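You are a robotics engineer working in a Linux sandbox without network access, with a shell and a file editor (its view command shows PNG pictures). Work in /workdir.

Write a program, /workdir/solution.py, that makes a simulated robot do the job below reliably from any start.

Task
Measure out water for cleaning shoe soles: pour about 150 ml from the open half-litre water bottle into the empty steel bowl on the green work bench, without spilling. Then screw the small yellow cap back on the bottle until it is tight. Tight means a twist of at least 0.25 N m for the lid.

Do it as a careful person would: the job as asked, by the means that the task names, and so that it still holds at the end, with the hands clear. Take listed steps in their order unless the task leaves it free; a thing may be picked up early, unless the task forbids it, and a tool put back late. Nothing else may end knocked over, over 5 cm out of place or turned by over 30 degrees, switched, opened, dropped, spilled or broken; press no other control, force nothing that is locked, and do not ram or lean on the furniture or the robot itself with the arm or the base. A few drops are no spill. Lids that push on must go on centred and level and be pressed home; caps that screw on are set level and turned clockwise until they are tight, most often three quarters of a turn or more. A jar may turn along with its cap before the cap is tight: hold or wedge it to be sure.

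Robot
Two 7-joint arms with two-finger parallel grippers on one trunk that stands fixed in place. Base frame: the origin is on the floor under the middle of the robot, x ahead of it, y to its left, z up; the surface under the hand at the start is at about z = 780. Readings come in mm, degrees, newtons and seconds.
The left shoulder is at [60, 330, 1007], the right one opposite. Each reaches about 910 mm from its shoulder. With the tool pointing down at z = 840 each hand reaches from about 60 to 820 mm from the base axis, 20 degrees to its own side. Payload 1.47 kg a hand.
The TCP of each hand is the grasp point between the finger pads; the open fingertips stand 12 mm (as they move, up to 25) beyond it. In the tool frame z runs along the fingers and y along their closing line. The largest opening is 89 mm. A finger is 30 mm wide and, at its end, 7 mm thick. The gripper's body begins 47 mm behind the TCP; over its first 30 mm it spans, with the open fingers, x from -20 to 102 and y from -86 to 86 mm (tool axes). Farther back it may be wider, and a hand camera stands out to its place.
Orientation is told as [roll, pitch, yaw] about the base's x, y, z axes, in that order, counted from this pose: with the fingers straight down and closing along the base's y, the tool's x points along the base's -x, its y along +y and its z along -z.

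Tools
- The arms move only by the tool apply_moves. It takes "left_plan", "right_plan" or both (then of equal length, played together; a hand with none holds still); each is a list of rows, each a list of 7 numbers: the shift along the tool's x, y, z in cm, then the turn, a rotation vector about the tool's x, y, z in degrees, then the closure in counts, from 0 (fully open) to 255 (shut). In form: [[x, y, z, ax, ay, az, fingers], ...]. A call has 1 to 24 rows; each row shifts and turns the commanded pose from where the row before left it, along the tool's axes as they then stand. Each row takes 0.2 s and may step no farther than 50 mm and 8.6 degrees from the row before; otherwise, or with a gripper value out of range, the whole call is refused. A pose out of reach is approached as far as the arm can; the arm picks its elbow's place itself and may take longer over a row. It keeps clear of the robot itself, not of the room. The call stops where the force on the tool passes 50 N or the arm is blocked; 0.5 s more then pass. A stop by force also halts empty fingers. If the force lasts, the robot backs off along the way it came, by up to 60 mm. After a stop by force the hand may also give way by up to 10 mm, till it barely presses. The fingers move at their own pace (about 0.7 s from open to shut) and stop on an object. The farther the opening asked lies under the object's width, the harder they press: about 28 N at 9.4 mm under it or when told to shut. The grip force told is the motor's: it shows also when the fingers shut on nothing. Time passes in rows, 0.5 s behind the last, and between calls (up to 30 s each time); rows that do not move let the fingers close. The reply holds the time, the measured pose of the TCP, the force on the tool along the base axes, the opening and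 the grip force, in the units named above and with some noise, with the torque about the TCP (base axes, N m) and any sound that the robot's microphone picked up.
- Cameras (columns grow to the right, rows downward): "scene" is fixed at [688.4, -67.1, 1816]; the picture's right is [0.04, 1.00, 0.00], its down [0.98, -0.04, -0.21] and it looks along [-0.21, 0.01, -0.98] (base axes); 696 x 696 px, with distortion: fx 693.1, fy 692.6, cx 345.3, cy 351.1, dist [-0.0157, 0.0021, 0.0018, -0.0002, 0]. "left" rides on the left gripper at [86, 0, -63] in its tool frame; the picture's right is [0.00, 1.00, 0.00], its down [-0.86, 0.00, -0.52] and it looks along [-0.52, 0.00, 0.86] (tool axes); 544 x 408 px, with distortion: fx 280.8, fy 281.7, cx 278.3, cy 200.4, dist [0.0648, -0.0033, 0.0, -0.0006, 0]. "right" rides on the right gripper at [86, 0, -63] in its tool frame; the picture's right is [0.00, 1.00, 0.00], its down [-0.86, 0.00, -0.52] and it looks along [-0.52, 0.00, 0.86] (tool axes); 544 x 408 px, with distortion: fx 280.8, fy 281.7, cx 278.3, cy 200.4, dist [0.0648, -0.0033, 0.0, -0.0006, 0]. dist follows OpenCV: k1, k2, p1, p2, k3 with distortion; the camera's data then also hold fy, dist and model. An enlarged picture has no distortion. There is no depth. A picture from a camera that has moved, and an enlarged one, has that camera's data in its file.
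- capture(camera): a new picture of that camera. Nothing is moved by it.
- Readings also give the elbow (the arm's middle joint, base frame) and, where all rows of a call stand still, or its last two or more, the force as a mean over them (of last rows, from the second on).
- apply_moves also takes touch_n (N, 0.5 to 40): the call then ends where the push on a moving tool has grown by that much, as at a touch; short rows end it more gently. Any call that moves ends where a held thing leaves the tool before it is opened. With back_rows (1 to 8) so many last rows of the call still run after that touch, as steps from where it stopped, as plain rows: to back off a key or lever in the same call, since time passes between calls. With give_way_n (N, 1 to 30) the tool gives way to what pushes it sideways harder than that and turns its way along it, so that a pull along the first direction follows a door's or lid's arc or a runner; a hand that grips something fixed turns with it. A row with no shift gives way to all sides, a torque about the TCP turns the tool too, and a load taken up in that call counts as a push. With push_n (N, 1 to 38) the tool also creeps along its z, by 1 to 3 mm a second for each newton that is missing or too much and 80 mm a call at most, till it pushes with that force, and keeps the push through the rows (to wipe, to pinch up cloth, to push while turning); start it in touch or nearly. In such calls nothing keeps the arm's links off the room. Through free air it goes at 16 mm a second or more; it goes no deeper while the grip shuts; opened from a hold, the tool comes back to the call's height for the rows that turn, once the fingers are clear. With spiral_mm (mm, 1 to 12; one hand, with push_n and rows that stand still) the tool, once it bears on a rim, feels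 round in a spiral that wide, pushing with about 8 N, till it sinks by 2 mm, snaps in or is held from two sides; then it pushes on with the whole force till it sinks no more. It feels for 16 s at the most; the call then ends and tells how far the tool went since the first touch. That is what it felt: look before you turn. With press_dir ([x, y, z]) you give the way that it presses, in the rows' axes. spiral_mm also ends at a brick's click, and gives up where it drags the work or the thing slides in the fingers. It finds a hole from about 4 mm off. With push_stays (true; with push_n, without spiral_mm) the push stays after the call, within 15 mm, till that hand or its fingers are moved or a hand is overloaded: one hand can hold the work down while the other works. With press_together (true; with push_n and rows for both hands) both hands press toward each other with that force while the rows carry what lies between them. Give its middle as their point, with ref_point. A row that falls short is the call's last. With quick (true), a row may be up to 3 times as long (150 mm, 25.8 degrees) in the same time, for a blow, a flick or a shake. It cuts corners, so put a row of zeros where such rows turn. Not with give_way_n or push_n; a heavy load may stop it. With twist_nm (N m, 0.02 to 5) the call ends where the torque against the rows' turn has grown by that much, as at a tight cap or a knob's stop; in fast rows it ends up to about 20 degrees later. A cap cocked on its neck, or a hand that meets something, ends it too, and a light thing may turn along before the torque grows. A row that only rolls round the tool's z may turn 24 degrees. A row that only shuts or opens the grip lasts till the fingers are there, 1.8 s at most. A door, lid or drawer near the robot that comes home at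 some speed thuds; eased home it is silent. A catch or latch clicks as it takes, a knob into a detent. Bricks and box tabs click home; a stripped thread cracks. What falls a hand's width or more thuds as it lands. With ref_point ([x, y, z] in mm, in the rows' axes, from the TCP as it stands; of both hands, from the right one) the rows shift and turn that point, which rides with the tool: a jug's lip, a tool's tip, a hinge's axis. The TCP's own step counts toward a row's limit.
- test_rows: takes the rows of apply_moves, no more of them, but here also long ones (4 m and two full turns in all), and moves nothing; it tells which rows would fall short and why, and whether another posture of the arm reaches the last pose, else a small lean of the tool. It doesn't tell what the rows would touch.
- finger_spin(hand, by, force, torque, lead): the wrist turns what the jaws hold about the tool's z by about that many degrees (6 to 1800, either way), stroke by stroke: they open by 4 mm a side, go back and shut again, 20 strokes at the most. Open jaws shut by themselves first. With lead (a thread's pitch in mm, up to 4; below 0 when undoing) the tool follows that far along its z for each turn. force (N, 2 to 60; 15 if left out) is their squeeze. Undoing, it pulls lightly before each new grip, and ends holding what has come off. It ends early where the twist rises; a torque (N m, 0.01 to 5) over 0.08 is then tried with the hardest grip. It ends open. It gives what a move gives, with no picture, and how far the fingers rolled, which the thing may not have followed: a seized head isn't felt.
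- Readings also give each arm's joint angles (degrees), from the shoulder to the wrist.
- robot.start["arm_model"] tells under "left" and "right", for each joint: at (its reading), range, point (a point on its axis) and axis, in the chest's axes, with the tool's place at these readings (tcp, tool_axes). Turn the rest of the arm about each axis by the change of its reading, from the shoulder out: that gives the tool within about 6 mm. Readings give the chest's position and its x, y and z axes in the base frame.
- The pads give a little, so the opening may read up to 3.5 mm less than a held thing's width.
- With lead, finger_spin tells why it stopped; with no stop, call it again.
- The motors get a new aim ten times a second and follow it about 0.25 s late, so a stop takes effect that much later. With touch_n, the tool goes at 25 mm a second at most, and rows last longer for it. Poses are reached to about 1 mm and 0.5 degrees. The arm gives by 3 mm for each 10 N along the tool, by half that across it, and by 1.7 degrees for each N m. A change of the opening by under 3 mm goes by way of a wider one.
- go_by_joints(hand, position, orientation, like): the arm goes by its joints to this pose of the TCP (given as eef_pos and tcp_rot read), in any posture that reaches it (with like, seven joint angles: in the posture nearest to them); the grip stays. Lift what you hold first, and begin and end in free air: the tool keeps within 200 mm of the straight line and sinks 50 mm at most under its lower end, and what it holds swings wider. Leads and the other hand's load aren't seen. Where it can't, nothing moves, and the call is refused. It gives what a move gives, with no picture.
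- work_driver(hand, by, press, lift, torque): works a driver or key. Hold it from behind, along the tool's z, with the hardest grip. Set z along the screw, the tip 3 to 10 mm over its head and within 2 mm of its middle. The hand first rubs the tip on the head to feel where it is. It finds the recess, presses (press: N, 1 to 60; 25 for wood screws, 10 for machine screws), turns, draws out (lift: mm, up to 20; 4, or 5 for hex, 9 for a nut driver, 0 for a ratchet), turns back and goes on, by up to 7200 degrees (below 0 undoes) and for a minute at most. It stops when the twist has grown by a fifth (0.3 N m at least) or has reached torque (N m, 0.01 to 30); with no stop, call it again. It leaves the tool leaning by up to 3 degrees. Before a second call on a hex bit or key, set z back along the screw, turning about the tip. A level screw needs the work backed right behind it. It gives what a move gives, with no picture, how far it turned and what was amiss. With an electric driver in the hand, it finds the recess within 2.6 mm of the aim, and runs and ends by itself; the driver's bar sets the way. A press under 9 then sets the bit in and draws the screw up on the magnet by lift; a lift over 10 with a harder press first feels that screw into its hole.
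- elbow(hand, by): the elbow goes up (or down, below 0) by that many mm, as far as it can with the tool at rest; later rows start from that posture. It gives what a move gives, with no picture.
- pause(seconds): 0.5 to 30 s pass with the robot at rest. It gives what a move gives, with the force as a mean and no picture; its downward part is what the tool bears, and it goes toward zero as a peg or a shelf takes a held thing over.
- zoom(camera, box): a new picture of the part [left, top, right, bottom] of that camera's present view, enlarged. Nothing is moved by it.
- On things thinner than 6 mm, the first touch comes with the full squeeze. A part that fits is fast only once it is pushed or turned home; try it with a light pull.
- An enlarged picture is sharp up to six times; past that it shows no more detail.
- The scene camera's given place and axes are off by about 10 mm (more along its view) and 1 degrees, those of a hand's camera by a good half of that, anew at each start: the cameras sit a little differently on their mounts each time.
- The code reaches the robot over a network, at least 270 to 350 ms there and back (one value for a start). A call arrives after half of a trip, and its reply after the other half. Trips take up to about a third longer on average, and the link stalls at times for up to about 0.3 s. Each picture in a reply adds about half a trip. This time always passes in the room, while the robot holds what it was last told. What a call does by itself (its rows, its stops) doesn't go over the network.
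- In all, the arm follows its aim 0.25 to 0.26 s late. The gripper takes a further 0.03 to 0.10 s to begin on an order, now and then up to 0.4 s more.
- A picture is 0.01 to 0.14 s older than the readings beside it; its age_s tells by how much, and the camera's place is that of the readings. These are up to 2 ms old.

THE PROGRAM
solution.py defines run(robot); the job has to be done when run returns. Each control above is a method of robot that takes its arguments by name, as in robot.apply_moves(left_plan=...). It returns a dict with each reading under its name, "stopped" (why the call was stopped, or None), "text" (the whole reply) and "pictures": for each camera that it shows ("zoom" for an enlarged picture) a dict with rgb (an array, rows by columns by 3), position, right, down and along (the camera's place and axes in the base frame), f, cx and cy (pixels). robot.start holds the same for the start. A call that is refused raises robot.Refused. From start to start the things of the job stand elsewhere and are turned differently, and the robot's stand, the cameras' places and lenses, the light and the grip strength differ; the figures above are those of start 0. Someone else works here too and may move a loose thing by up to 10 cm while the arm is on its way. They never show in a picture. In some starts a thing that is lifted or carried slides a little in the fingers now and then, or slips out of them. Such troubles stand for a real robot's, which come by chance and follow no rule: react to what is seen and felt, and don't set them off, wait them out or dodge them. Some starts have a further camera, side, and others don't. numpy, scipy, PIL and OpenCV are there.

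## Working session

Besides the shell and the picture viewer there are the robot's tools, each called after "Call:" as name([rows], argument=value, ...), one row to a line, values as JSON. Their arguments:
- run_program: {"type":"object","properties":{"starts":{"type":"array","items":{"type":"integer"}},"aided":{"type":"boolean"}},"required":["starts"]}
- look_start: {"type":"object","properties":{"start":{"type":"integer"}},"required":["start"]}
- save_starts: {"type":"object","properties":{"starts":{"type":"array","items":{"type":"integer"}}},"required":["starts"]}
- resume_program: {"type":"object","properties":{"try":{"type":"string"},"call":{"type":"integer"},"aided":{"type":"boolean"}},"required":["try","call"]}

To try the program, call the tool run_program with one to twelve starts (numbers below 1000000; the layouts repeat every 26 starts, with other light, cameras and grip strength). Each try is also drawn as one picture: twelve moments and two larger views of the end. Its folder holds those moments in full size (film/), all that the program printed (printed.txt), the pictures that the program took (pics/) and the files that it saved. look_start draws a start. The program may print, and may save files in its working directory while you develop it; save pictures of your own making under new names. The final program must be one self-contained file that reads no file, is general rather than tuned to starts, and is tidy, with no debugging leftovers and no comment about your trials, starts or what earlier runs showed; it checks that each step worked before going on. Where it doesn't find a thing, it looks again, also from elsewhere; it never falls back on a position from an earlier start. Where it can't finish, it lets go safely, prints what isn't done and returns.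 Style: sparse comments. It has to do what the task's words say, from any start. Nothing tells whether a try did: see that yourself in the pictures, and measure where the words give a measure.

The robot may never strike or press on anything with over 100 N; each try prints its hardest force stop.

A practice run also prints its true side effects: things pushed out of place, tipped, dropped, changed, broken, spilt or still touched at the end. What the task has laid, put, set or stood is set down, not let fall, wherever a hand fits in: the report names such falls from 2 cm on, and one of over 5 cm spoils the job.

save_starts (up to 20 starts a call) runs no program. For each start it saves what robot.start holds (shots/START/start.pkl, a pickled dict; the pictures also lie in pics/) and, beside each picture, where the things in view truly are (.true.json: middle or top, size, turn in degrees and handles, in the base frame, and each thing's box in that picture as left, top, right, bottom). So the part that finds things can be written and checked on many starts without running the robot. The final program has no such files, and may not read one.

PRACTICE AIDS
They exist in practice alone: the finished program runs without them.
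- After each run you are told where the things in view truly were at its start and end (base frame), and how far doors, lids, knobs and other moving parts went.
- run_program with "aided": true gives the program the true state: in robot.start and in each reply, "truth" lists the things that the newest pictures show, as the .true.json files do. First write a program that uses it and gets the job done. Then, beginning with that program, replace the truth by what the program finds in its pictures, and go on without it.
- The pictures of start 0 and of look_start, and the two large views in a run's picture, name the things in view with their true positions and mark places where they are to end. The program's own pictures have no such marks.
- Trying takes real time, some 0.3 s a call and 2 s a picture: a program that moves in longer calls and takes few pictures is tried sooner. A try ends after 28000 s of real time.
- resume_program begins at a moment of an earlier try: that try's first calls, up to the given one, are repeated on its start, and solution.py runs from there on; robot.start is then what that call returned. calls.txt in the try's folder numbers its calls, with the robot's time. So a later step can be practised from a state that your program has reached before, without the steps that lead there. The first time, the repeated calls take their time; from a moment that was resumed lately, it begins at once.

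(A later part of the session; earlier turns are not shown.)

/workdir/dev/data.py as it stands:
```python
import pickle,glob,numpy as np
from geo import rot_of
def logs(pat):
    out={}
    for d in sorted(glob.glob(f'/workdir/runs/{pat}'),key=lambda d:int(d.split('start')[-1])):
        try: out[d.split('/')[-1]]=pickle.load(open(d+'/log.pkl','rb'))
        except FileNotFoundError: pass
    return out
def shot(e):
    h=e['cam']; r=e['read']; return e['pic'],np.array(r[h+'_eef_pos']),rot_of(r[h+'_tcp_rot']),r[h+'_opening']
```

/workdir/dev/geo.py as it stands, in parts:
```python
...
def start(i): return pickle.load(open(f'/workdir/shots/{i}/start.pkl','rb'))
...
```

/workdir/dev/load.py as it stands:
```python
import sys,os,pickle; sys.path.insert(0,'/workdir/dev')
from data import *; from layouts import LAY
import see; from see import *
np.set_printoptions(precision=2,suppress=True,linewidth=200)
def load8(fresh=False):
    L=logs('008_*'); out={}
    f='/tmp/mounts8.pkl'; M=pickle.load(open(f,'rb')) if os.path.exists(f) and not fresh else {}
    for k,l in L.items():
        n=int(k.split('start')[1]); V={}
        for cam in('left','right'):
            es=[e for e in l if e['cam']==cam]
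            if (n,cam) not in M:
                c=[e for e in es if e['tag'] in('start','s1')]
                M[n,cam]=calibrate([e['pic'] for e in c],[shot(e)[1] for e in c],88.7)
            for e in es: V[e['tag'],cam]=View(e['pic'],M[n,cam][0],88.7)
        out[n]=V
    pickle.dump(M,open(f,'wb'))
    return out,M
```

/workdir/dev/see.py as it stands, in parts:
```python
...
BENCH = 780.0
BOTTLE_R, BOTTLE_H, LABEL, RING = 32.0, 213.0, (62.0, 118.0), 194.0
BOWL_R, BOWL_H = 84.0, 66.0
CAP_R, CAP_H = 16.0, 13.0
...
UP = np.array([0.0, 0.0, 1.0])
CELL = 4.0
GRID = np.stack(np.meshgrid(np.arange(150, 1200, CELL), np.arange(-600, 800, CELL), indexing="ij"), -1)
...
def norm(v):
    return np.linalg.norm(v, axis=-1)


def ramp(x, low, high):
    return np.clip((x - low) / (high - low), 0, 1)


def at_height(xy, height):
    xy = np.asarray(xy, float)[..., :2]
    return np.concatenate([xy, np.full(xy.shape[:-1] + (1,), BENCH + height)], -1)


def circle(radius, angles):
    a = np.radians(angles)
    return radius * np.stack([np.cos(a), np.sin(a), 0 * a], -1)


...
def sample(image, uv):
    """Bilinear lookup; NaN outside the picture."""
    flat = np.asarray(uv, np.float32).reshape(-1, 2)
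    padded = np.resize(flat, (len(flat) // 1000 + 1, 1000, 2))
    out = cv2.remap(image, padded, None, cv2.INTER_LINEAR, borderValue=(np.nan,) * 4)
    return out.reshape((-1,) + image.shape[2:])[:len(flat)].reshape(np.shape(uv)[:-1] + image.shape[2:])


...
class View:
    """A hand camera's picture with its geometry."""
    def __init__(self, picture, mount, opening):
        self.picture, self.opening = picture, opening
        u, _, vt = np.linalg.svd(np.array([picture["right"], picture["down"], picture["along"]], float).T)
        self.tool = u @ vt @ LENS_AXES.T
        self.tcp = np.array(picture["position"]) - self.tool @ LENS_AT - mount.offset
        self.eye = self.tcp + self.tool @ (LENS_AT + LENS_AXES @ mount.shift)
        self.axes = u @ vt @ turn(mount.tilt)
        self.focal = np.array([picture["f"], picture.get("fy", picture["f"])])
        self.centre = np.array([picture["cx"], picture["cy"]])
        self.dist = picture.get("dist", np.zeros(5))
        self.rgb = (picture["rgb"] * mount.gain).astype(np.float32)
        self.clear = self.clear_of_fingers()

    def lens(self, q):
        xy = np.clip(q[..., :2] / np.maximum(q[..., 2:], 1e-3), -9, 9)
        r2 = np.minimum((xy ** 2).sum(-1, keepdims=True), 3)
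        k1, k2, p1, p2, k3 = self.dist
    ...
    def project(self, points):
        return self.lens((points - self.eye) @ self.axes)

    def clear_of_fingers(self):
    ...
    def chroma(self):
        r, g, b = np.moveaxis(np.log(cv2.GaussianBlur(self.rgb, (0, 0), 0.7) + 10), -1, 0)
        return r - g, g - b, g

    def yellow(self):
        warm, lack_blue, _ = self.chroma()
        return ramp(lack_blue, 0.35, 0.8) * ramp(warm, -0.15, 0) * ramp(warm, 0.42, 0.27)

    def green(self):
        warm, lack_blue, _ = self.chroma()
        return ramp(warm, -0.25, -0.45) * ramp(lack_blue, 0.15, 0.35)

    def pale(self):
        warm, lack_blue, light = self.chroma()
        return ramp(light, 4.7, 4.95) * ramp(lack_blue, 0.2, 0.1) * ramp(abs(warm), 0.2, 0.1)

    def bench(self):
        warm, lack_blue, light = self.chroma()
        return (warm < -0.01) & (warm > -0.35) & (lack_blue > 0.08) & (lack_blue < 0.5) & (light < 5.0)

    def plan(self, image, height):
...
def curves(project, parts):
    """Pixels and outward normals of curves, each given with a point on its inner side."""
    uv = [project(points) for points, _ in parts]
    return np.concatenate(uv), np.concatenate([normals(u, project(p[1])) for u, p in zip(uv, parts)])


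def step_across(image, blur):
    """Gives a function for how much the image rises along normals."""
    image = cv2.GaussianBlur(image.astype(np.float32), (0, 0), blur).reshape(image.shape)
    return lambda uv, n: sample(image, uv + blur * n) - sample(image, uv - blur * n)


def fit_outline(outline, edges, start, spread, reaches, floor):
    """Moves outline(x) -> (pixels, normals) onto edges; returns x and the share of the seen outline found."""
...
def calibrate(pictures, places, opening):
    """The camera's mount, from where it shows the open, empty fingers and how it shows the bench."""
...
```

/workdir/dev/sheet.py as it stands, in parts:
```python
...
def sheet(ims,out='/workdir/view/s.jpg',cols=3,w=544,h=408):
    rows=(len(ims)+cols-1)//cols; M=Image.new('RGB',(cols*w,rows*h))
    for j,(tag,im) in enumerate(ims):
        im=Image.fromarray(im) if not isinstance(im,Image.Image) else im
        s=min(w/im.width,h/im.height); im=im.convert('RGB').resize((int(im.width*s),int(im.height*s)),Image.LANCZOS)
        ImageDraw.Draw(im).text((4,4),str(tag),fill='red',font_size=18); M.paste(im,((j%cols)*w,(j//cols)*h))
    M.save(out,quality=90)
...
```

View /workdir/view/s.jpg

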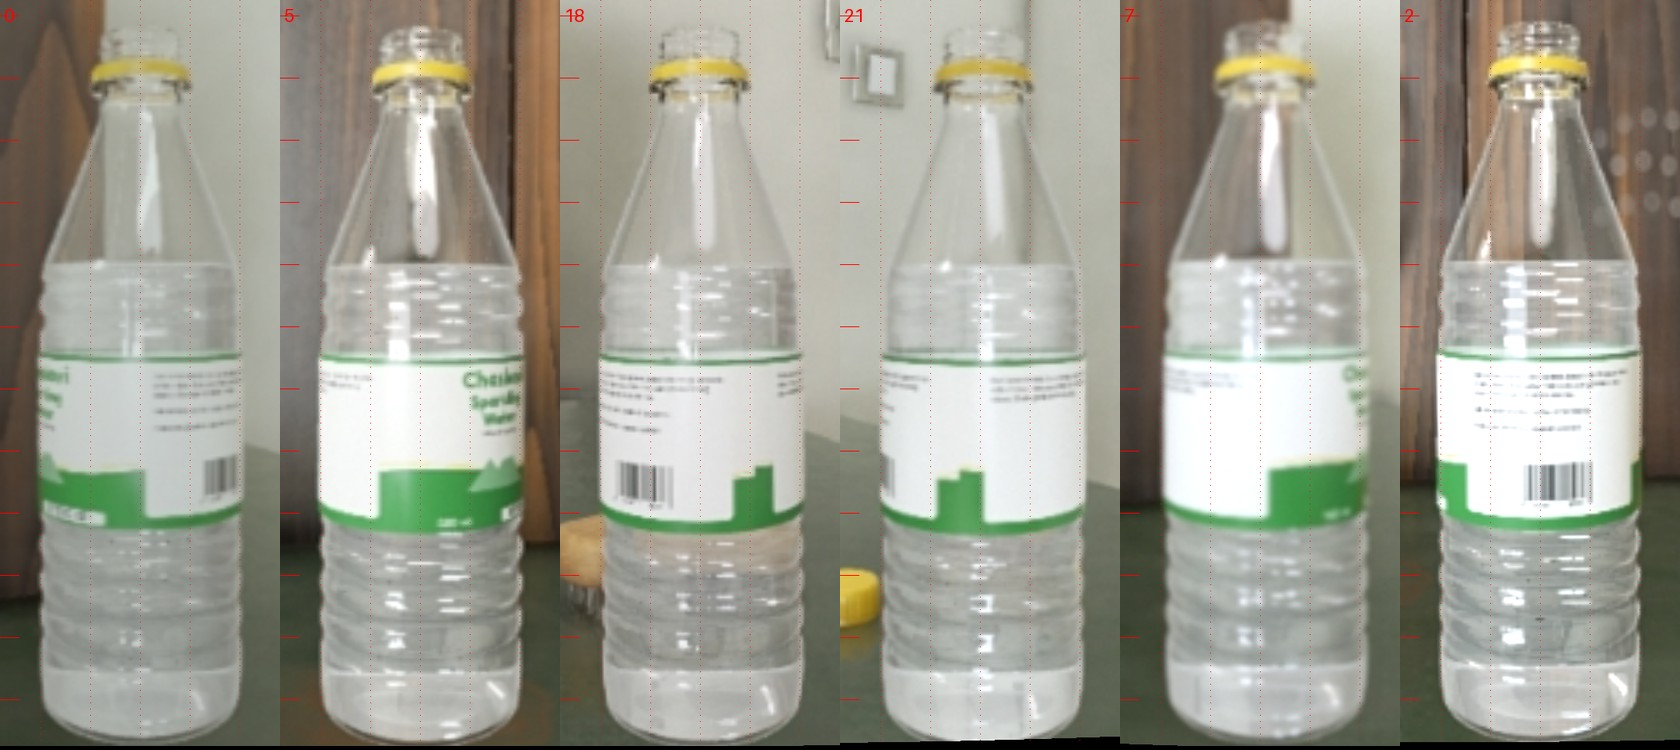

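```bash
cd /workdir; python3 - <<'E'
s=open('dev/see.py').read()
s=s.replace("32.0, 213.0, (62.0, 118.0), 194.0","32.0, 213.0, (59.0, 111.0), 199.0")
s=s.replace('''        self.clear = self.clear_of_fingers()
''','''        self.clear = self.clear_of_fingers()
        on_bench = self.rgb[..., 1][self.bench_tinted()]
        if len(on_bench) > 5000:
            self.rgb *= np.clip(92 / np.median(on_bench), 0.7, 1.3)
''')
s=s.replace('''    def bench(self):
        warm, lack_blue, light = self.chroma()
        return (warm < -0.01) & (warm > -0.35) & (lack_blue > 0.08) & (lack_blue < 0.5) & (light < 5.0)
''','''    def bench_tinted(self):
        warm, lack_blue, light = self.chroma()
        return (warm < -0.02) & (warm > -0.35) & (lack_blue > 0.1) & (lack_blue < 0.5) & (light < 5.0)
''')
s+='''

def ring_mean(plan, inner, outer):
    """Mean of a plan between two radii round each cell; NaN where most of that is unseen."""
    steps = np.arange(-(outer // CELL), outer // CELL + 1) * CELL
    radius = np.hypot(*np.meshgrid(steps, steps))
    kernel = ((radius >= inner) & (radius <= outer)).astype(np.float32)
    total, count = (cv2.filter2D(a.astype(np.float32), -1, kernel / kernel.sum(), borderType=cv2.BORDER_CONSTANT)
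                    for a in (np.nan_to_num(plan), np.isfinite(plan)))
    return np.where(count > 0.6, total / np.maximum(count, 0.1), np.nan)


def mean_seen(plans):
    count = np.isfinite(plans).sum(0)
    return np.where(count > 0, np.nansum(plans, 0) / np.maximum(count, 1), np.nan)


def peaks(score, floor, near=None, count=3):
    score = np.nan_to_num(score)
    if near is not None:
        score = score * (norm(GRID - near[:2]) < 160)
    for _ in range(count):
        cell = np.unravel_index(score.argmax(), score.shape)
        if score[cell] < floor:
            return
        yield GRID[cell].copy()
        score = score * (norm(GRID - GRID[cell]) > 40)


def fit_in_views(views, parts, edges, start, spread, reaches, floor):
    """fit_outline over several views; parts(view, x) gives the curves and edges(view) their edge function."""
    rises = [edges(view) for view in views]

    def outline(x):
        return [np.concatenate(a) for a in zip(*(curves(view.project, parts(view, x)) for view in views))]

    def strength(uv, n):
        each = zip(views, rises, np.split(uv, len(views)), np.split(n, len(views)))
        return np.concatenate([rise(u, m) * sample(view.clear, u) for view, rise, u, m in each])

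    return fit_outline(outline, strength, start, spread, reaches, floor)


def showing(views, point, radius=0.0):
    """The views in which most of a level disc round the point is to be seen."""
    disc = point + circle(radius, np.arange(0, 360, 30))
    return [view for view in views if np.isfinite(sample(view.clear, view.project(disc))).mean() > 0.6]


def find_bowl(views, near=None):
    plans = [view.plan(view.pale(), BOWL_H) for view in views]
    score = ring_mean(mean_seen(plans), 0, BOWL_R - 6) - ring_mean(mean_seen(plans), BOWL_R + 6, BOWL_R + 26)

    def rim(_, x):
        return [(at_height(x, BOWL_H) + circle(BOWL_R + x[2], np.arange(0, 360, 6)), at_height(x, BOWL_H))]

    def edges(view):
        rise = step_across(np.log(view.rgb[..., 2] + 10), 1.0)
        return lambda uv, n: -rise(uv, n)

    for xy in peaks(score, 0.25, near):
        seen = showing(views, at_height(xy, BOWL_H), BOWL_R)
        if seen:
            x, share = fit_in_views(seen, rim, edges, [*xy, 0], (20, 20, 1), (8, 5, 4, 4), 0.06)
            DBG.append((np.nanmax(score), share, x[2]))
            if share > 0.55:
                return x[:2]


def bottle_curves(view, foot, axis=UP):
    """The bottle's two flanks, the ends of its label and the near side of its foot."""
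    offset = view.eye - foot
    toward = offset - axis * (offset @ axis)
    half = np.degrees(np.arccos(min(BOTTLE_R / norm(toward), 0.99)))
    toward /= norm(toward)
    frame = np.array([toward, np.cross(axis, toward), axis])
    parts = []
    for side in (-half, half):
        for radius, heights in ((BOTTLE_R - 0.7, np.linspace(12, 54, 12)), (BOTTLE_R, np.linspace(*LABEL, 16))):
            parts.append((circle(radius, side) + heights[:, None] * UP, 60 * UP))
    front = np.linspace(-55, 55, 14)
    parts += [(circle(BOTTLE_R, front) + LABEL[0] * UP, circle(BOTTLE_R, 0) + 85 * UP),
              (circle(BOTTLE_R - 4, front) + 2 * UP, circle(BOTTLE_R, 0) + 30 * UP)]
    return [(foot + points @ frame, foot + inside @ frame) for points, inside in parts]


def colour_edges(view):
    rise = step_across(np.log(view.rgb + 25), 1.0)
    return lambda uv, n: norm(rise(uv, n))


def find_bottle(views, near=None):
    body = [np.maximum(view.pale(), view.green()) for view in views]
    inside = mean_seen([view.plan(image, height) for view, image in zip(views, body) for height in (10, 40, 70, 100)])
    around = np.fmin.reduce([view.plan(image, 0) for view, image in zip(views, body)])
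    ring = mean_seen([view.plan(cv2.dilate(view.yellow(), np.ones((7, 7))), RING) for view in views])
    score = ring_mean(inside, 0, BOTTLE_R - 5) - ring_mean(around, BOTTLE_R + 6, BOTTLE_R + 20)
    score *= 0.6 + 0.4 * np.nan_to_num(ring, nan=0.5)
    for xy in peaks(score, 0.25, near):
        seen = showing(views, at_height(xy, 50))
        if seen:
            x, share = fit_in_views(seen, lambda view, x: bottle_curves(view, at_height(x, x[2])), colour_edges,
                                    [*xy, 0], (20, 20, 0.3), (8, 5, 3, 3), 0.06)
            DBG.append((np.nanmax(score), share, x[2]))
            if share > 0.6:
                return x[:2]


def cap_curves(view, middle, axis=UP):
    """The outline of the cap: the near arc of its lower end and the far arc of its upper end."""
    offset = view.eye - middle
    toward = offset - axis * (offset @ axis)
    toward /= norm(toward)
    frame = np.array([toward, np.cross(axis, toward), axis])
    arc = np.linspace(-80, 80, 22)
    parts = (circle(CAP_R, arc) - CAP_H / 2 * UP, circle(CAP_R - 0.5, arc + 180) + (CAP_H / 2 - 0.5) * UP)
    return [(middle + points @ frame, middle) for points in parts]


def yellow_edges(view):
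    rise = step_across(view.rgb[..., :2].mean(2) - view.rgb[..., 2], 1.0)
    return lambda uv, n: -rise(uv, n) / 100


def find_cap(views, near=None):
    plan = mean_seen([view.plan(view.yellow(), CAP_H / 2) for view in views])
    score = ring_mean(plan, 0, CAP_R - 3) - 1.5 * ring_mean(plan, CAP_R + 10, CAP_R + 22)
    for xy in peaks(score, 0.3, near):
        seen = [view for view in showing(views, at_height(xy, CAP_H / 2), CAP_R)
                if sample(view.yellow(), view.project(at_height(xy, CAP_H / 2))) > 0.5]
        if seen:
            x, share = fit_in_views(seen, lambda view, x: cap_curves(view, at_height(x, CAP_H / 2)), yellow_edges,
                                    xy, (20, 20), (6, 4, 3, 3), 0.06)
            DBG.append((np.nanmax(score), share))
            if share > 0.65:
                return x
DBG=[]
'''
open('dev/see.py','w').write(s)
E
cat > /tmp/a.py <<'E'
import sys; sys.path.insert(0,'/workdir/dev')
from load import *
import time
D,M=load8()
def show(f,views,t):
    see.DBG.clear(); r=f(views); d=np.round(see.DBG[-1],2) if see.DBG else ''
    return f"{'None' if r is None else np.round(r-t,1)} {d}{'*'*(len(see.DBG)-1)}".ljust(34)
for n,V in D.items():
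    lay=LAY[n]; t=time.time()
    sv=[V[k] for k in V if k[0] in('start','s1')]
    print(str(n).ljust(2),show(find_bottle,sv,lay['bottle']),show(find_bowl,sv,lay['bowl']),show(find_cap,sv,lay['cap']),round(time.time()-t,1))
print('s2 right')
for n,V in D.items():
    lay=LAY[n]; sv=[V['s2','right']]
    print(str(n).ljust(2),show(find_bottle,sv,lay['bottle']),show(find_bowl,sv,lay['bowl']),show(find_cap,sv,lay['cap']))
print('close')
for n,V in D.items():
    lay=LAY[n]
    print(str(n).ljust(2),*[show(find_bottle,[V[k,'left']],lay['bottle']) for k in('pre200','pre110','pre60') if (k,'left') in V])
E
python3 /tmp/a.py
```

```text
0  [-3.7 -0.3] [ 0.76  0.86 -0.16]    [-0.5 -0.5] [0.77 0.95 1.25]       [-1.5 -0.3] [0.95 1.  ]            0.3
1  [-1.  -2.5] [0.67 0.77 0.05]       [-4.9 -1.3] [0.89 0.92 1.9 ]       [-3.9 -0.7] [0.98 1.  ]            0.3
2  [ 4.1 -0.1] [0.68 0.81 0.07]       [8.9 1.2] [0.72 0.78 2.84]         [-8.3 -4.7] [0.91 0.75]            0.3
4  [-0.6  1.1] [ 0.73  0.87 -0.05]    [-1.6  1.1] [0.9  0.99 1.64]       [1.1 1.1] [0.99 1.  ]              0.3
5  [ 4.4 -3.3] [0.62 0.82 0.05]       [-3.7 -2.5] [0.9  0.91 1.24]       [ 1.9 -2.5] [0.96 0.88]            0.3
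6  None [0.77 0.39 0.  ]**            [-6.1 -0.5] [0.94 0.94 0.86]       [-4.8  1.7] [0.96 0.74]            0.3
7  [ 0.3 -3.2] [0.72 0.82 0.15]       [ 2.  -3.9] [0.85 0.84 2.73]       [-228.4 -134.8] [0.95 0.73]*       0.3
17 [ 2.5 -1.4] [0.78 0.83 0.09]       [7.9 0.7] [0.78 0.77 3.01]         [-1.  -2.8] [0.98 0.91]            0.3
18 [1.5 2.3] [ 0.68  0.84 -0.  ]      [-1.8  1.5] [0.88 1.   1.56]       [0.6 2.6] [0.96 1.  ]              0.3
20 [ 4.8 -0.8] [ 0.61  0.74 -0.02]    [-0.6  0.8] [0.83 1.   1.56]       [-4.2 -2.9] [0.98 0.86]            0.3
21 [-4.8 -0.8] [0.85 0.82 0.15]       [-4.9 -3.4] [0.98 1.   1.43]       [-2.2 -4.1] [0.47 1.  ]            0.3
23 [2.9 1. ] [0.77 0.75 0.03]         [-3.7  5.3] [0.8  0.84 1.46]       [-2.4 -2.3] [0.93 0.68]            0.3
s2 right
0  [-2.1 -3.1] [0.58 0.89 0.02]       None [0.49 0.27 0.05]**            None [0.56 0.57]                  
1  [-2.   2.9] [0.54 0.95 0.02]       [ 3.4 12.2] [0.76 0.9  3.11]       [2.3 7. ] [1. 1.]                 
2  [6.5 9.8] [0.49 0.88 0.02]         [ 7.5 16.1] [0.6  0.83 2.85]       [7.3 6.7] [1. 1.]                 
4  [-5.1 -3.9] [0.54 0.79 0.02]       [-3.8 -4.9] [0.74 0.95 0.93]       [-1.8 -1.3] [0.99 1.  ]           
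5  [-7.  -1.4] [0.46 0.83 0.02]       [-5.3 -0.2] [0.79 0.95 1.43]       [-4.   1.7] [0.99 1.  ]           
6  [-1.2 -2.4] [0.39 0.83 0.02]       [ 4.5 -1.1] [0.86 1.   2.  ]       [ 4.5 -0.6] [1. 1.]               
7  [-1.7  5.3] [0.53 0.85 0.02]       [-1.2  8.2] [0.82 1.   2.21]       [0.4 5.5] [0.99 1.  ]             
17 [-3.4  1.2] [0.47 0.73 0.02]       [-3.2  5.2] [0.81 0.92 1.33]       [0.1 2.8] [1. 1.]                 
18 [ 0.3 -5.8] [0.52 0.88 0.02]       [ 9.1 -1.4] [0.81 0.95 2.33]       [ 3.9 -2.8] [1. 1.]               
20 [2.  8.4] [0.44 0.83 0.01]         [ 3.5 12.9] [0.77 0.93 2.96]       [2.7 6.9] [1. 1.]                 
21 [-3.2 -1.8] [0.49 0.77 0.01]       [-0.8  0.2] [0.89 0.93 1.87]       [-0.7  1.6] [0.78 0.66]           
23 None [ 0.35  0.26 -0.  ]**         [-0.4 10. ] [0.74 0.92 2.46]       [-0.2  5.5] [0.99 1.  ]           
close
0  [-0.8  0.4] [0.6  0.76 0.16]       None [0.55 0.32 0.02]**            None [0.58 0.   0.  ]**           
1  None [ 0.53  0.39 -0.05]**         [-2.4  1. ] [0.49 0.76 0.1 ]*      None [0.52 0.39 0.02]**           
2  [-4.7  0.6] [ 0.51  0.85 -0.01]    None [0.6  0.33 0.09]**            None [ 0.59  0.37 -0.03]**        
4  [-7.3  1.5] [0.58 0.87 0.03]       None [0.62 0.08 0.  ]**            None [ 0.71  0.16 -0.  ]**        
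5  [-2.1  0. ] [0.55 0.82 0.17]       None [0.62 0.26 0.  ]**            None [0.67 0.18 0.  ]**           
6  None [0.47 0.2  0.01]**            None [0.54 0.17 0.07]**            None [ 0.58  0.29 -0.01]**        
7  [-4.7 -0.3] [0.51 0.79 0.13]       [291.9 223.8] [ 0.54  0.74 -0.03]* [260.5 167.4] [0.47 0.69 0.07]*   
17 [ 0.5 -0.2] [0.69 0.81 0.15]*      [-4.7 -0.1] [ 0.57  0.9  -0.04]    None [0.55 0.08 0.02]**           
18 [-4.9  1.3] [0.55 0.76 0.01]       None [0.52 0.08 0.01]**            None [0.52 0.17 0.03]**           
20 [-5.6  0.9] [0.54 0.88 0.02]       None [ 0.62  0.33 -0.  ]**         None [ 0.66  0.04 -0.01]**        
21 [-4.7  2.4] [ 0.52  0.81 -0.01]    None [ 0.58  0.05 -0.  ]**         None [ 0.54  0.01 -0.  ]**        
23 [-2.7  1.2] [0.6  0.79 0.04]       None [0.51 0.12 0.02]**            None [ 0.51  0.42 -0.02]**        
```

```bash
cd /workdir; python3 - <<'E'
s=open('dev/see.py').read()
a=s.index('def fit_in_views'); 
s=s[:a]+'''def locate(views, model, edges, guess, spread, search=36):
    """Fits an upright model(view, foot) near a guess in each view; gives the mean place of the good fits."""
    steps = np.arange(-search, search + 1, 1.5)
    places = guess[:2] + np.stack(np.meshgrid(steps, steps), -1).reshape(-1, 2)
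    found = []
    for view in views:
        parts = model(view, at_height(guess, 0))
        uv, n = curves(view.project, parts)
        if np.isfinite(sample(view.clear, uv)).mean() < 0.6:
            continue
        points = np.concatenate([part[0] for part in parts]) - at_height(guess, 0)
        score = np.tanh(4 * np.nan_to_num(edges(view, 1.5)(view.project(at_height(places, 0)[:, None] + points), n)))
        x, share = fit_outline(lambda x: curves(view.project, model(view, at_height(x, x[2]))), edges(view, 1.0),
                               [*places[score.mean(1).argmax()], 0], (10, 10, spread), (3, 2, 2), 0.06)
        DBG.append(share)
        if share > 0.62:
            found.append((x[:2], norm(at_height(x, 0) - view.eye) ** -2))
    if found:
        return np.average([f[0] for f in found], 0, [f[1] for f in found])


def any_edges(view, blur):
    rise = step_across(view.rgb * view.clear[..., None] / 200, blur)
    return lambda uv, n: norm(rise(uv, n))


def pale_edges(view, blur):
    return step_across(-view.rgb[..., 2] * view.clear / 150, blur)


def yellow_edges(view, blur):
    return step_across((view.rgb[..., 2] - view.rgb[..., :2].mean(2)) * view.clear / 150, blur)


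def facing(view, point, axis):
    """Axes at a point of a round thing: toward the camera, across, and along its own axis."""
    toward = view.eye - point - axis * ((view.eye - point) @ axis)
    toward /= norm(toward)
    return np.array([toward, np.cross(axis, toward), axis])


def bowl_curves(_, foot):
    return [(foot + BOWL_H * UP + circle(BOWL_R, np.arange(0, 360, 6)), foot + BOWL_H * UP)]


def bottle_curves(view, foot, axis=UP):
    """The bottle's two flanks, the ends of its label and the near side of its foot."""
    frame = facing(view, foot, axis)
    half = np.degrees(np.arccos(BOTTLE_R / max((view.eye - foot) @ frame[0], 40)))
    front = np.linspace(-55, 55, 12)
    parts = [(circle(BOTTLE_R, front) + height * UP, circle(BOTTLE_R, 0) + 85 * UP) for height in LABEL]
    parts.append((circle(BOTTLE_R - 4, front) + 2 * UP, circle(BOTTLE_R, 0) + 30 * UP))
    for side in (-half, half):
        for radius, heights in ((BOTTLE_R - 0.7, np.linspace(12, 54, 12)), (BOTTLE_R, np.linspace(*LABEL, 14))):
            parts.append((circle(radius, side) + heights[:, None] * UP, 60 * UP))
    return [(foot + points @ frame, foot + inside @ frame) for points, inside in parts]


def cap_curves(view, foot, axis=UP):
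    """The near arc of the cap's lower end and the far arc of its upper end."""
    frame = facing(view, foot, axis)
    arc = np.linspace(-80, 80, 22)
    parts = circle(CAP_R, arc), circle(CAP_R - 0.5, arc + 180) + (CAP_H - 0.5) * UP
    return [(foot + points @ frame, foot + axis * CAP_H / 2) for points in parts]


def first_found(places):
    return next((place for place in places if place is not None), None)


def find_bowl(views, near=None):
    plan = mean_seen([view.plan(view.pale(), BOWL_H) for view in views])
    score = ring_mean(plan, 0, BOWL_R - 6) - ring_mean(plan, BOWL_R + 6, BOWL_R + 26)
    return first_found(locate(views, bowl_curves, pale_edges, xy, 0.1) for xy in peaks(score, 0.3, near))


def find_bottle(views, near=None):
    body = [np.maximum(view.pale(), view.green()) for view in views]
    inside = mean_seen([view.plan(image, height) for view, image in zip(views, body) for height in (10, 40, 70, 100)])
    around = np.fmin.reduce([view.plan(image, 0) for view, image in zip(views, body)])
    ring = mean_seen([view.plan(cv2.dilate(view.yellow(), np.ones((7, 7))), RING) for view in views])
    score = ring_mean(inside, 0, BOTTLE_R - 5) - ring_mean(around, BOTTLE_R + 6, BOTTLE_R + 20)
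    score *= 0.6 + 0.4 * np.nan_to_num(ring, nan=0.5)
    return first_found(locate(views, bottle_curves, any_edges, xy, 1.0) for xy in peaks(score, 0.3, near))


def find_cap(views, near=None):
    scores = []
    for view in views:
        plan, bench = view.plan(view.yellow(), CAP_H / 2), view.plan(view.bench_tinted(), 0)
        score = ring_mean(plan, 0, CAP_R - 3) - 1.5 * ring_mean(plan, CAP_R + 10, CAP_R + 22)
        scores.append(score * ramp(ring_mean(bench, CAP_R + 10, CAP_R + 50), 0.2, 0.5))
    return first_found(locate(views, cap_curves, yellow_edges, xy, 0.1, 12)
                       for xy in peaks(np.fmax.reduce(scores), 0.4, near))
DBG=[]
'''
s=s.replace("BOWL_R, BOWL_H = 84.0","BOWL_R, BOWL_H = 85.0")
open('dev/see.py','w').write(s)
s=open('/tmp/a.py').read()
s=s.replace("d=np.round(see.DBG[-1],2) if see.DBG else ''","d=np.round(see.DBG,2)").replace("{'*'*(len(see.DBG)-1)}","").replace('ljust(34)','ljust(36)')
open('dev/t_find.py','w').write(s)
E
python3 dev/t_find.py
```

```text
0  [-4.  -0.3] [0.91 0.92 0.9 ]         [-0.6 -0.4] [0.95]                   [-1.5 -0.3] [1. 1.]                  0.4
1  [-7.6 -2.8] [0.84 0.84 0.88]         [-6.9 -3.3] [1.   1.   0.81]         [-3.8 -1.4] [1.   0.93 0.86 1.  ]    0.5
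2  [-0.9 -4.3] [0.89 0.84 0.87]         [-1.7 -3.4] [0.67 1.   0.69]         [-4.8 -4.3] [1.   0.91 0.93]         0.5
4  [-1.8  1.8] [0.88 0.88 0.88 0.84]    [-2.2  1.1] [1.   1.   0.92]         [1.3 0.7] [1.   1.   0.98]           0.5
5  [9.  0.6] [0.82 0.85 0.77 0.82]      [-1.2 -2.2] [1.   1.   0.84]         [ 0.9 -1.8] [1.   0.91 1.   1.  ]    0.5
6  [-7.7  1.5] [0.85 0.77 0.83]         [-5.1 -1.2] [1. 1. 1.]               [-6.9  1. ] [1.   1.   0.82 0.89]    0.5
7  [-1.5 -4.7] [0.81 0.81 0.9  0.83]    [-1.6 -4.1] [0.67 0.72 0.88]         [ 0.  -4.5] [1.   1.   1.   0.98]    0.5
17 [-2.2 -4.4] [0.86 0.86 0.83 0.82]    [ 1.5 -4.7] [0.81 0.98 0.95]         [-1.5 -3.8] [1.   1.   0.91]         0.5
18 [-1.3  1.7] [0.83 0.9  0.86]         [-1.1  2.1] [1. 1.]                  [0.8 2.4] [1.   0.98 1.  ]           0.4
20 [-5.1 -3.9] [0.86 0.85 0.79 0.86]    [-0.7  0.5] [1. 1.]                  [-3.3 -2.3] [1.   1.   0.89]         0.5
21 [-3.6 -0.7] [0.42 0.84 0.92]         [-4.8 -3.3] [0.97 1.   1.  ]         [-2.1 -4.2] [1. 1. 0. 0.]            0.5
23 [-2.2 -0.3] [0.86 0.9  0.82 0.83]    [-3.9  1.8] [1.   1.   0.85]         [-0.   0.6] [0.95 0.86 1.   1.  ]    0.5
s2 right
0  [-1.8 -3.1] [0.84]                   None [0.25 0.23 0.18]                None []                             
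1  [0.9 5. ] [0.84]                     None [0.57 0.6  0.58]                [2.2 6.5] [0.84]                    
2  [ 6.9 10.1] [0.85]                   [10.8 15.1] [0.52 0.38 0.63]         [7.2 6.2] [0.91]                    
4  [1.9 3.4] [0.72]                     [-3.9 -4.8] [0.96]                   [-1.7 -1.8] [0.84]                  
5  [-6.4 -0.8] [0.76]                   [-5.5 -0.1] [0.92]                   [-4.1  1.3] [0.93]                  
6  [-0.6 -2.3] [0.73]                   [ 5.3 -0.6] [0.9]                    [ 4.5 -0.6] [1.]                    
7  [-1.1  5.6] [0.8]                    [-2.7  7.3] [0.95]                   [0.7 5.8] [1.]                      
17 [2.5 9.9] [0.64]                     [-2.7  5.6] [0.93]                   [0.  2.2] [0.82]                    
18 [ 1.8 -5.5] [0.86]                   [ 8.8 -2.2] [0.92]                   [ 3.7 -3.5] [0.82]                  
20 [3.6 8.8] [0.7]                      None [0.55 0.17 0.55]                [2.7 6.8] [1.]                      
21 [-1.1 -0.7] [0.81]                   [-1.  -0.2] [0.92]                   [-0.8  1.5] [0.64]                  
23 None [0.42 0.3  0.22]                [-0.   8.2] [0.8]                    [-0.2  5.4] [0.98]                  
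close
0  [-4.6  1.8] [0.82]                   None [0.26 0.24 0.26]                None [0.34 0.25 0.15]               
1  None [0.31 0.32 0.38]                [-3.9  1.2] [0.24 0.78]              None [0.33 0.39 0.43]               
2  [-4.   0.6] [0.8]                    None [0.31 0.34 0.4 ]                None [0.31 0.55 0.39]               
4  [-6.   1.2] [0.84]                   None [0.4 0.3 0.3]                   None [0.38 0.14 0.28]               
5  [-1.4  0.3] [0.75]                   None [0.42 0.41 0.4 ]                None [0.45 0.38 0.32]               
6  None [0.15 0.16 0.16]                None [0.12 0.11 0.11]                None [0.38 0.16 0.26]               
7  [-4.4 -0.5] [0.79]                   None [0.19 0.59 0.39]                None [0.27 0.41 0.3 ]               
17 [ 1.3 -0.2] [0.3  0.74]              [ 0.2 -0.3] [0.72]                   None [0.1  0.06 0.05]               
18 [-4.8  1.2] [0.79]                   None [0.23 0.23 0.3 ]                None [0.12 0.07 0.02]               
20 [-5.2  0.9] [0.83]                   None [0.3  0.22 0.31]                None [0.32 0.23 0.16]               
21 [-4.3  2.1] [0.79]                   None [0.16 0.08 0.08]                None [0.17 0.16 0.16]               
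23 [-1.2  0.7] [0.8]                    None [0.17 0.24 0.18]                None [0.18 0.19 0.27]               
```

```bash
cd /workdir; cat > /tmp/a.py <<'E'
import sys; sys.path.insert(0,'/workdir/dev')
from load import *; from sheet import sheet
D,M=load8()
def crop(v,parts,S=5,pad=25):
    uv,n=curves(v.project,parts); lo=np.maximum(uv.min(0)-pad,0).astype(int); hi=(uv.max(0)+pad).astype(int)
    im=cv2.resize(v.rgb.clip(0,255).astype(np.uint8)[lo[1]:hi[1],lo[0]:hi[0]],None,fx=S,fy=S,interpolation=cv2.INTER_CUBIC)
    for u in uv: cv2.circle(im,tuple(((u-lo+.5)*S).astype(int)),2,(255,0,0),-1)
    return im
ims=[]
for n in(1,2,20,4): v=D[n]['s2','right']; ims.append((n,crop(v,bowl_curves(v,at_height(LAY[n]['bowl'],0)))))
for n in(2,7): v=D[n]['s1','left']; ims.append((n,crop(v,bowl_curves(v,at_height(LAY[n]['bowl'],0)))))
for n,k in((4,'pre200'),(4,'pre110'),(4,'pre60')): v=D[n][k,'left']; ims.append((n,crop(v,bottle_curves(v,at_height(LAY[n]['bottle'],0)),3)))
sheet(ims,h=400)
E
python3 /tmp/a.py
```

```text
(no output)
```

View /workdir/view/s.jpg

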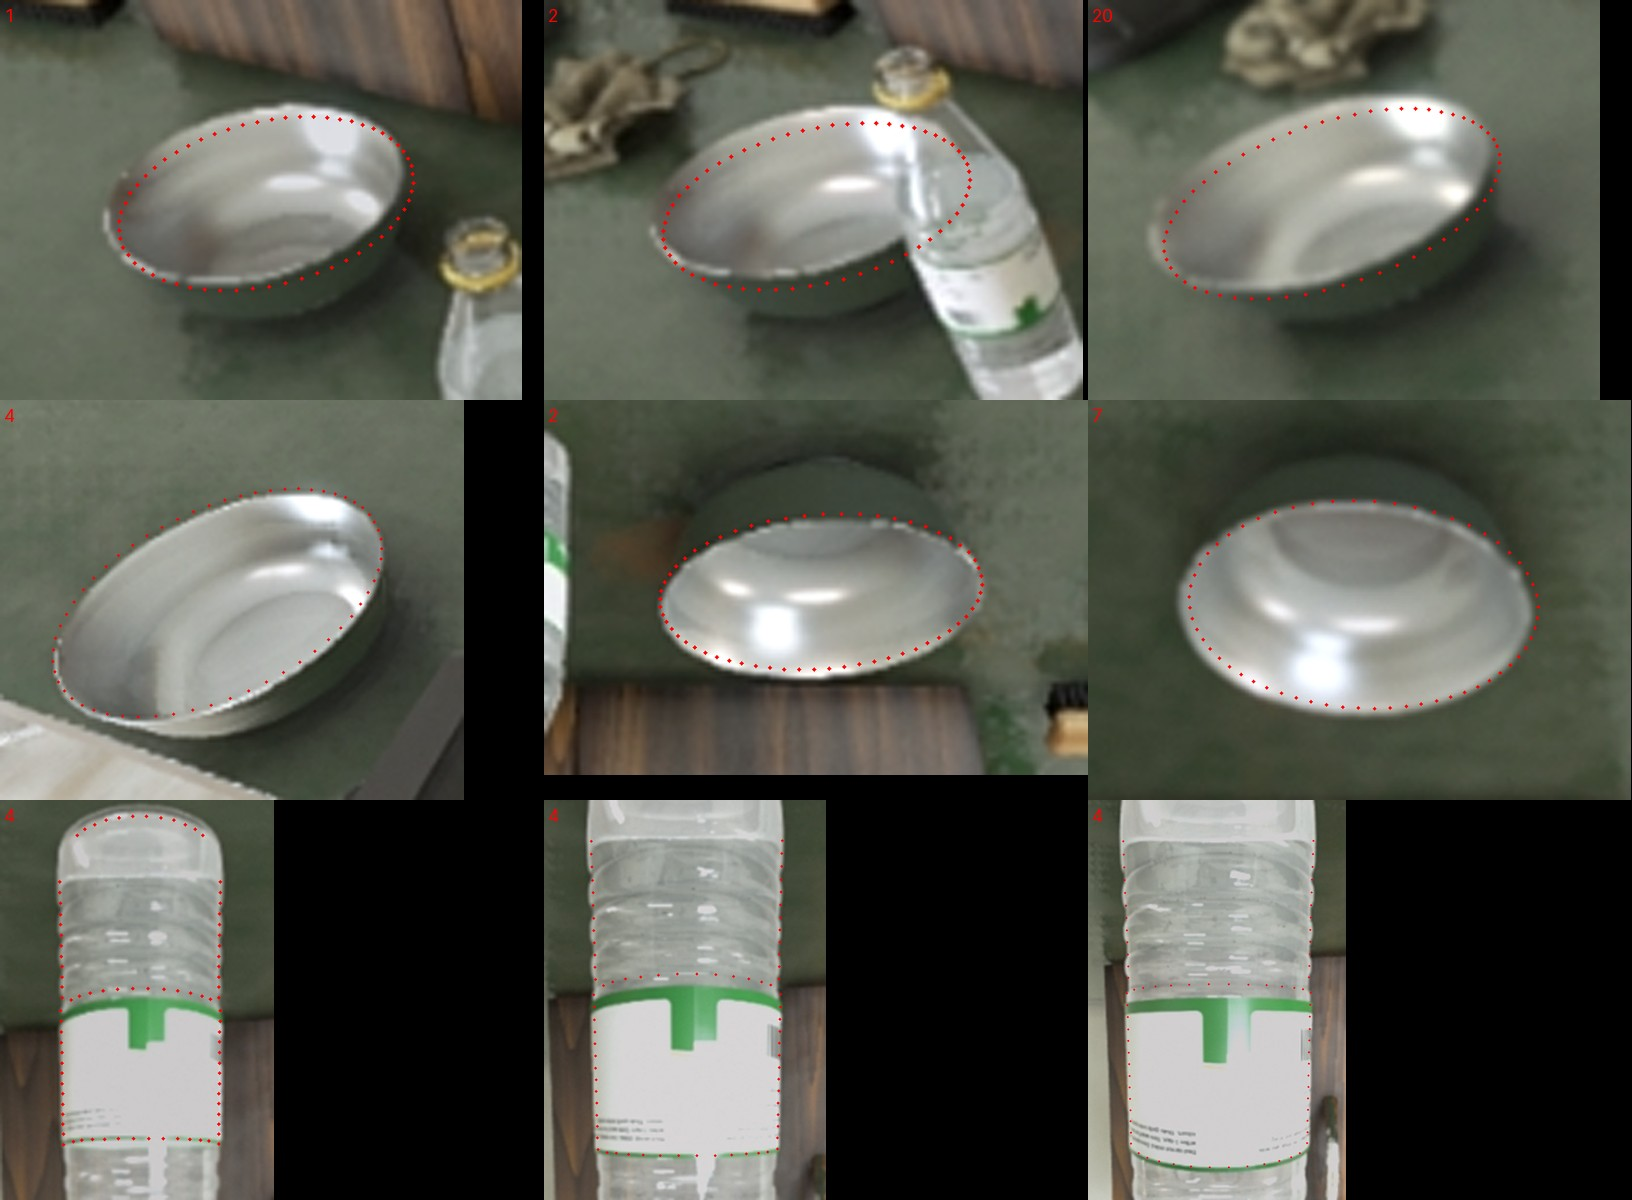

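```bash
cd /workdir; cat > /tmp/a.py <<'E'
import sys; sys.path.insert(0,'/workdir/dev')
from load import *; from sheet import sheet
D,M=load8()
R=[]
for n,V in D.items():
    for k in (('s1','left'),('start','left'),('s2','right')):
        v=V[k]; b=np.array(LAY[n]['bowl'])
        o=lambda x:curves(v.project,[(at_height(x,66)+circle(x[2],np.arange(0,360,6)),at_height(x,66))])
        if np.isfinite(sample(v.clear,o([*b,85])[0])).mean()<.9: continue
        x,s=fit_outline(o,pale_edges(v,1),[*b,86],(20,20,5),(6,4,3,2),.06); R.append([x[2],s,norm(at_height(b,66)-v.eye)])
print(np.array(R).T)
def bc(view,foot,g):
    axis=UP; frame=facing(view,foot,axis); half=np.degrees(np.arccos(32/max((view.eye-foot)@frame[0],40))); front=np.linspace(-55,55,12)
    parts=[(circle(g[0],front)+h*UP,circle(32,0)+85*UP) for h in g[2:4]]
    parts.append((circle(g[4],front)+2*UP,circle(32,0)+30*UP))
    for side in(-half,half):
        for r,hs in((g[1],np.linspace(12,54,12)),(g[0],np.linspace(64,110,14))): parts.append((circle(r,side)+hs[:,None]*UP,60*UP))
    return [(foot+p@frame,foot+i@frame) for p,i in parts]
for k in('pre200','pre110','pre60'):
  R=[]
  for n,V in D.items():
    if n==6: continue
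    v=V[k,'left']; b=np.array(LAY[n]['bottle']); s=facing(v,at_height(b,0),UP)[1]
    x,sh=fit_outline(lambda x:curves(v.project,bc(v,at_height(b,0)+s*x[0],x[1:])),any_edges(v,1),[0,32.3,31.6,62,111.5,30],(5,2,2,2,2,3),(3,2,2),.06); R.append([*x,sh])
  print(k,np.median(R,0),np.std(R,0))
E
python3 /tmp/a.py
```

```text
[[  85.2    85.45   85.59   88.19   86.96   87.16   88.55   85.36   85.81   84.92   84.94   85.19   85.58   84.54   85.14   86.76   86.83   86.51   87.26   87.93   86.14   85.7    86.66   85.44
    88.09   85.09   85.18   86.33   85.12   85.73   86.98]
 [   0.95    1.      1.      0.9     1.      1.      0.8     1.      0.98    0.96    1.      1.      0.92    1.      1.      1.      1.      0.97    0.98    1.      0.9     1.      0.92    1.
     0.92    1.      0.98    0.92    1.      1.      0.92]
 [ 423.53  669.08  718.89  882.69  681.3   742.55  949.57  444.2   507.19  770.01  600.89  660.76  897.34  470.36  524.53  539.28  591.37  780.95  746.25  816.07 1017.53  572.16  916.23  560.54
   929.15  663.04  732.07  776.77  590.51  675.29  830.65]]
pre200 [  0.22  32.61  31.91  62.81 110.17  29.87   0.93] [0.64 0.09 0.12 0.7  0.61 0.86 0.03]
pre110 [  0.28  32.63  31.93  62.67 110.46  30.     0.91] [0.34 0.12 0.14 0.28 0.27 1.05 0.05]
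pre60 [  0.02  32.69  31.91  62.69 110.62  30.     0.87] [0.39 0.14 0.15 0.22 0.58 0.61 0.08]
```

```bash
cd /workdir; python3 - <<'E'
s=open('dev/see.py').read()
s=s.replace("32.0, 213.0, (59.0, 111.0), 199.0","32.6, 213.0, (62.7, 110.5), 199.0").replace("BOWL_R, BOWL_H = 85.0","BOWL_R, BOWL_H = 86.0")
s=s.replace("circle(BOTTLE_R - 4, front)","circle(BOTTLE_R - 2.7, front)").replace("(3, 2, 2), 0.06)","(4, 3, 2.5), 0.06)").replace("share > 0.62","share > 0.7")
open('dev/see.py','w').write(s)
s=open('dev/t_find.py').read()
s=s.replace("show(find_bottle,[V[k,'left']],lay['bottle'])","show(lambda v:locate(v,bottle_curves,any_edges,np.array(lay['bottle'])+[7,-9],1.0),[V[k,'left']],lay['bottle'])")
open('dev/t_find.py','w').write(s)
E
python3 dev/t_find.py
```

```text
0  [-2.3 -0.7] [0.88 0.86 0.84]         [-0.2 -0.5] [0.95]                   [-1.5 -0.3] [1. 1.]                  0.4
1  [-5.4 -2.7] [0.89 0.85 0.86]         [-6.5 -3.3] [1.   1.   0.81]         [-3.9 -1.5] [1. 1. 1. 1.]            0.4
2  [ 1.1 -4.2] [0.84 0.9  0.96]         [-0.2 -3.2] [1.   1.   0.72]         [-4.8 -4.2] [1. 1. 1.]               0.4
4  [-0.1  1.8] [0.88 0.89 0.85 0.84]    [-1.5  1.2] [1.   1.   0.95]         [1.3 0.7] [1. 1. 1.]                 0.5
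5  [ 2.  -2.1] [0.86 0.92 0.77 0.92]    [-1.3 -1.7] [1. 1. 1.]               [ 0.7 -1.9] [1. 1. 1. 1.]            0.5
6  [-5.4  0.9] [0.92 0.91 0.9 ]         [-4.5 -0.9] [1. 1. 1.]               [-6.9  1. ] [1.   1.   0.89 0.95]    0.4
7  [ 0.2 -5.2] [0.85 0.88 0.89 0.93]    [ 0.2 -4.1] [1.   1.   0.82]         [-0.1 -4.6] [1. 1. 1. 1.]            0.5
17 [-0.4 -3.9] [0.89 0.89 0.81 0.8 ]    [ 1.6 -3.9] [0.98 1.   0.95]         [-1.5 -3.7] [1.   1.   0.98]         0.5
18 [0.5 1.8] [0.88 0.85 0.86]           [-0.9  2.7] [1. 1.]                  [0.8 2.5] [1. 1. 1.]                 0.4
20 [-3.2 -3.9] [0.85 0.88 0.88 0.96]    [-0.5  1.2] [1. 1.]                  [-3.4 -2.2] [1.   1.   0.98]         0.5
21 [-1.8 -1. ] [0.65 0.83 0.86]         [-4.7 -2.8] [1. 1. 1.]               [-2.2 -4.2] [1. 1. 0. 0.]            0.5
23 [-0.1 -0.2] [0.9  0.91 0.89 0.85]    [-3.9  2.2] [1.   1.   0.78]         [-0.3  0.4] [0.98 1.   1.   1.  ]    0.5
s2 right
0  [ 1.3 -0.8] [0.93]                   None [0.23 0.2  0.29]                None []                             
1  [2.2 6.5] [0.85]                     [ 2.2 11.5] [0.88]                   [2.4 6.9] [1.]                      
2  [ 8.2 11.4] [0.9]                    [ 6.1 16.3] [0.75]                   [7.3 6.5] [1.]                      
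4  [-2.9 -2.1] [0.78]                   [-3.7 -5.5] [0.94]                   [-1.8 -1.5] [1.]                    
5  [-4.6  0.6] [0.93]                   [-5.2  0.5] [0.92]                   [-4.1  1.5] [1.]                    
6  [ 1.9 -1.8] [0.88]                   [ 4.4 -0.8] [1.]                     [ 4.5 -0.6] [1.]                    
7  [0.9 6.4] [0.92]                     [-1.3  8.3] [0.98]                   [0.4 5.6] [1.]                      
17 [-1.3  3.6] [0.75]                   [-3.4  5.6] [0.92]                   [0.1 2.6] [1.]                      
18 [ 3.3 -4.5] [0.92]                   [ 9.2 -1.1] [0.92]                   [ 3.8 -3. ] [0.95]                  
20 [5.5 9.7] [0.98]                     [ 2.3 12. ] [0.82]                   [2.7 6.9] [1.]                      
21 [-0.1 -0.3] [0.85]                   [-1.   0.4] [0.92]                   None [0.66]                         
23 None [0.39 0.28 0.25]                [-0.4  9.7] [0.92]                   [-0.2  5.4] [1.]                    
close
0  [ 1.7 -0.9] [0.9]                    [ 1.  -0.2] [0.89]                   [0.2 0.1] [0.76]                    
1  [ 0.7 -0.4] [0.9]                    [ 0.6 -0.3] [0.9]                    [0.6 0.2] [0.82]                    
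2  [0.8 0.3] [0.93]                     [-0.3 -0. ] [0.92]                   [-0.5  0.1] [0.92]                  
4  [-0.2  0.2] [0.9]                    [-0.8 -0.3] [1.]                     [-0.7  0. ] [0.93]                  
5  [ 1.3 -0.3] [0.95]                   [1.  0.1] [0.96]                     [0.6 0.1] [0.91]                    
6  [-0.2  1.4] [0.89]                   [0.9 0.8] [0.78]                     None [0.7]                          
7  [ 1.3 -2.3] [0.93]                   [ 0. -1.] [0.92]                     [-0.1 -0.9] [0.89]                  
17 [ 2.7 -0.7] [0.88]                   [ 0.8 -0.7] [0.97]                   [ 0.5 -0.3] [0.95]                  
18 [ 1.4 -0.9] [0.91]                   [-0.2 -0.6] [0.89]                   [-0.6 -0.6] [0.79]                  
20 [-0.3  0.3] [0.95]                   [-0.3  0.1] [0.95]                   [-0.5  0.1] [0.88]                  
21 [ 0.2 -1.3] [0.92]                   [-0.  -0.4] [0.89]                   [-0.3 -0. ] [0.83]                  
23 [ 1.2 -0.4] [0.93]                   [-0.1 -0.5] [0.92]                   [-0.6 -0.5] [0.86]                  
```

```bash
cd /workdir
cat > /tmp/b.py <<'E'
import sys,json; sys.path.insert(0,'/workdir/dev')
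from load import *; from sheet import sheet
from geo import start
l=list(logs('007*').values())[0]; s0=start(8)
m,sh=calibrate([s0['pictures']['right']],[np.array(s0['right_eef_pos'])],88.7); print(m.shift,m.tilt,m.offset,m.gain,sh)
def crop(v,parts,S=6,pad=14):
    uv,n=curves(v.project,parts); lo=np.maximum(uv.min(0)-pad,0).astype(int); hi=(uv.max(0)+pad).astype(int)
    im=cv2.resize(v.rgb.clip(0,255).astype(np.uint8)[lo[1]:hi[1],lo[0]:hi[0]],None,fx=S,fy=S,interpolation=cv2.INTER_CUBIC)
    for u in uv: cv2.circle(im,tuple(((u-lo+.5)*S).astype(int)),2,(255,0,0),-1)
    return im
ims=[]
for e in l:
    if e['cam']!='right': continue
    v=View(e['pic'],m,e['read']['right_opening']); T={t['name']:np.array(t['centre']) for t in e['truth']}
    print(e['tag'],v.tcp,e['read']['right_eef_pos'],T['lid'],e['read']['right_opening'])
    parts=cap_curves(v,T['lid']-[0,0,6.5])
    if e['tag'] in('over50','over36','touch','spun'):
        f=at_height(T['water bottle'],0); fr=facing(v,f+199*UP,UP)
        parts+=[(f+(circle(16,np.linspace(-90,90,12))+h*UP)@fr,f) for h in(197,201.5)]+[(f+(circle(13,np.linspace(0,360,20))+213*UP),f)]
    ims.append((e['tag'],crop(v,parts)))
sheet(ims,cols=4,w=400,h=600)
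E
python3 /tmp/b.py
```

```text
[ 0.92  2.39 -6.3 ] [0.   0.02 0.14] [ 1.06  0.02 -0.06] [1.01 1.   0.99] 0.9629629629629629
cap130 [ 709.52 -209.65  910.55] [710.0, -209.9, 910.2] [ 720. -180.  786.] 55.9
cap55 [ 720.09 -180.14  836.17] [720.4, -180.3, 835.5] [ 720. -180.  786.] 55.9
low [ 720.03 -180.14  807.27] [720.5, -180.2, 806.9] [ 720. -180.  786.] 55.9
held [ 719.45 -180.41  849.94] [719.5, -180.5, 849.8] [ 719. -181.  831.] 31.1
over50 [ 646.21  -61.07 1043.03] [646.3, -60.2, 1043.1] [ 646.  -61. 1027.] 31.1
over36 [ 646.13  -61.05 1029.6 ] [646.7, -61.2, 1028.9] [ 646.  -61. 1013.] 31.1
touch [ 645.36  -61.16 1009.21] [645.6, -61.1, 1009.0] [645. -61. 993.] 31.1
spun [ 645.02  -60.53 1006.75] [645.3, -60.9, 1006.5] [645. -60. 990.] 46.3
```

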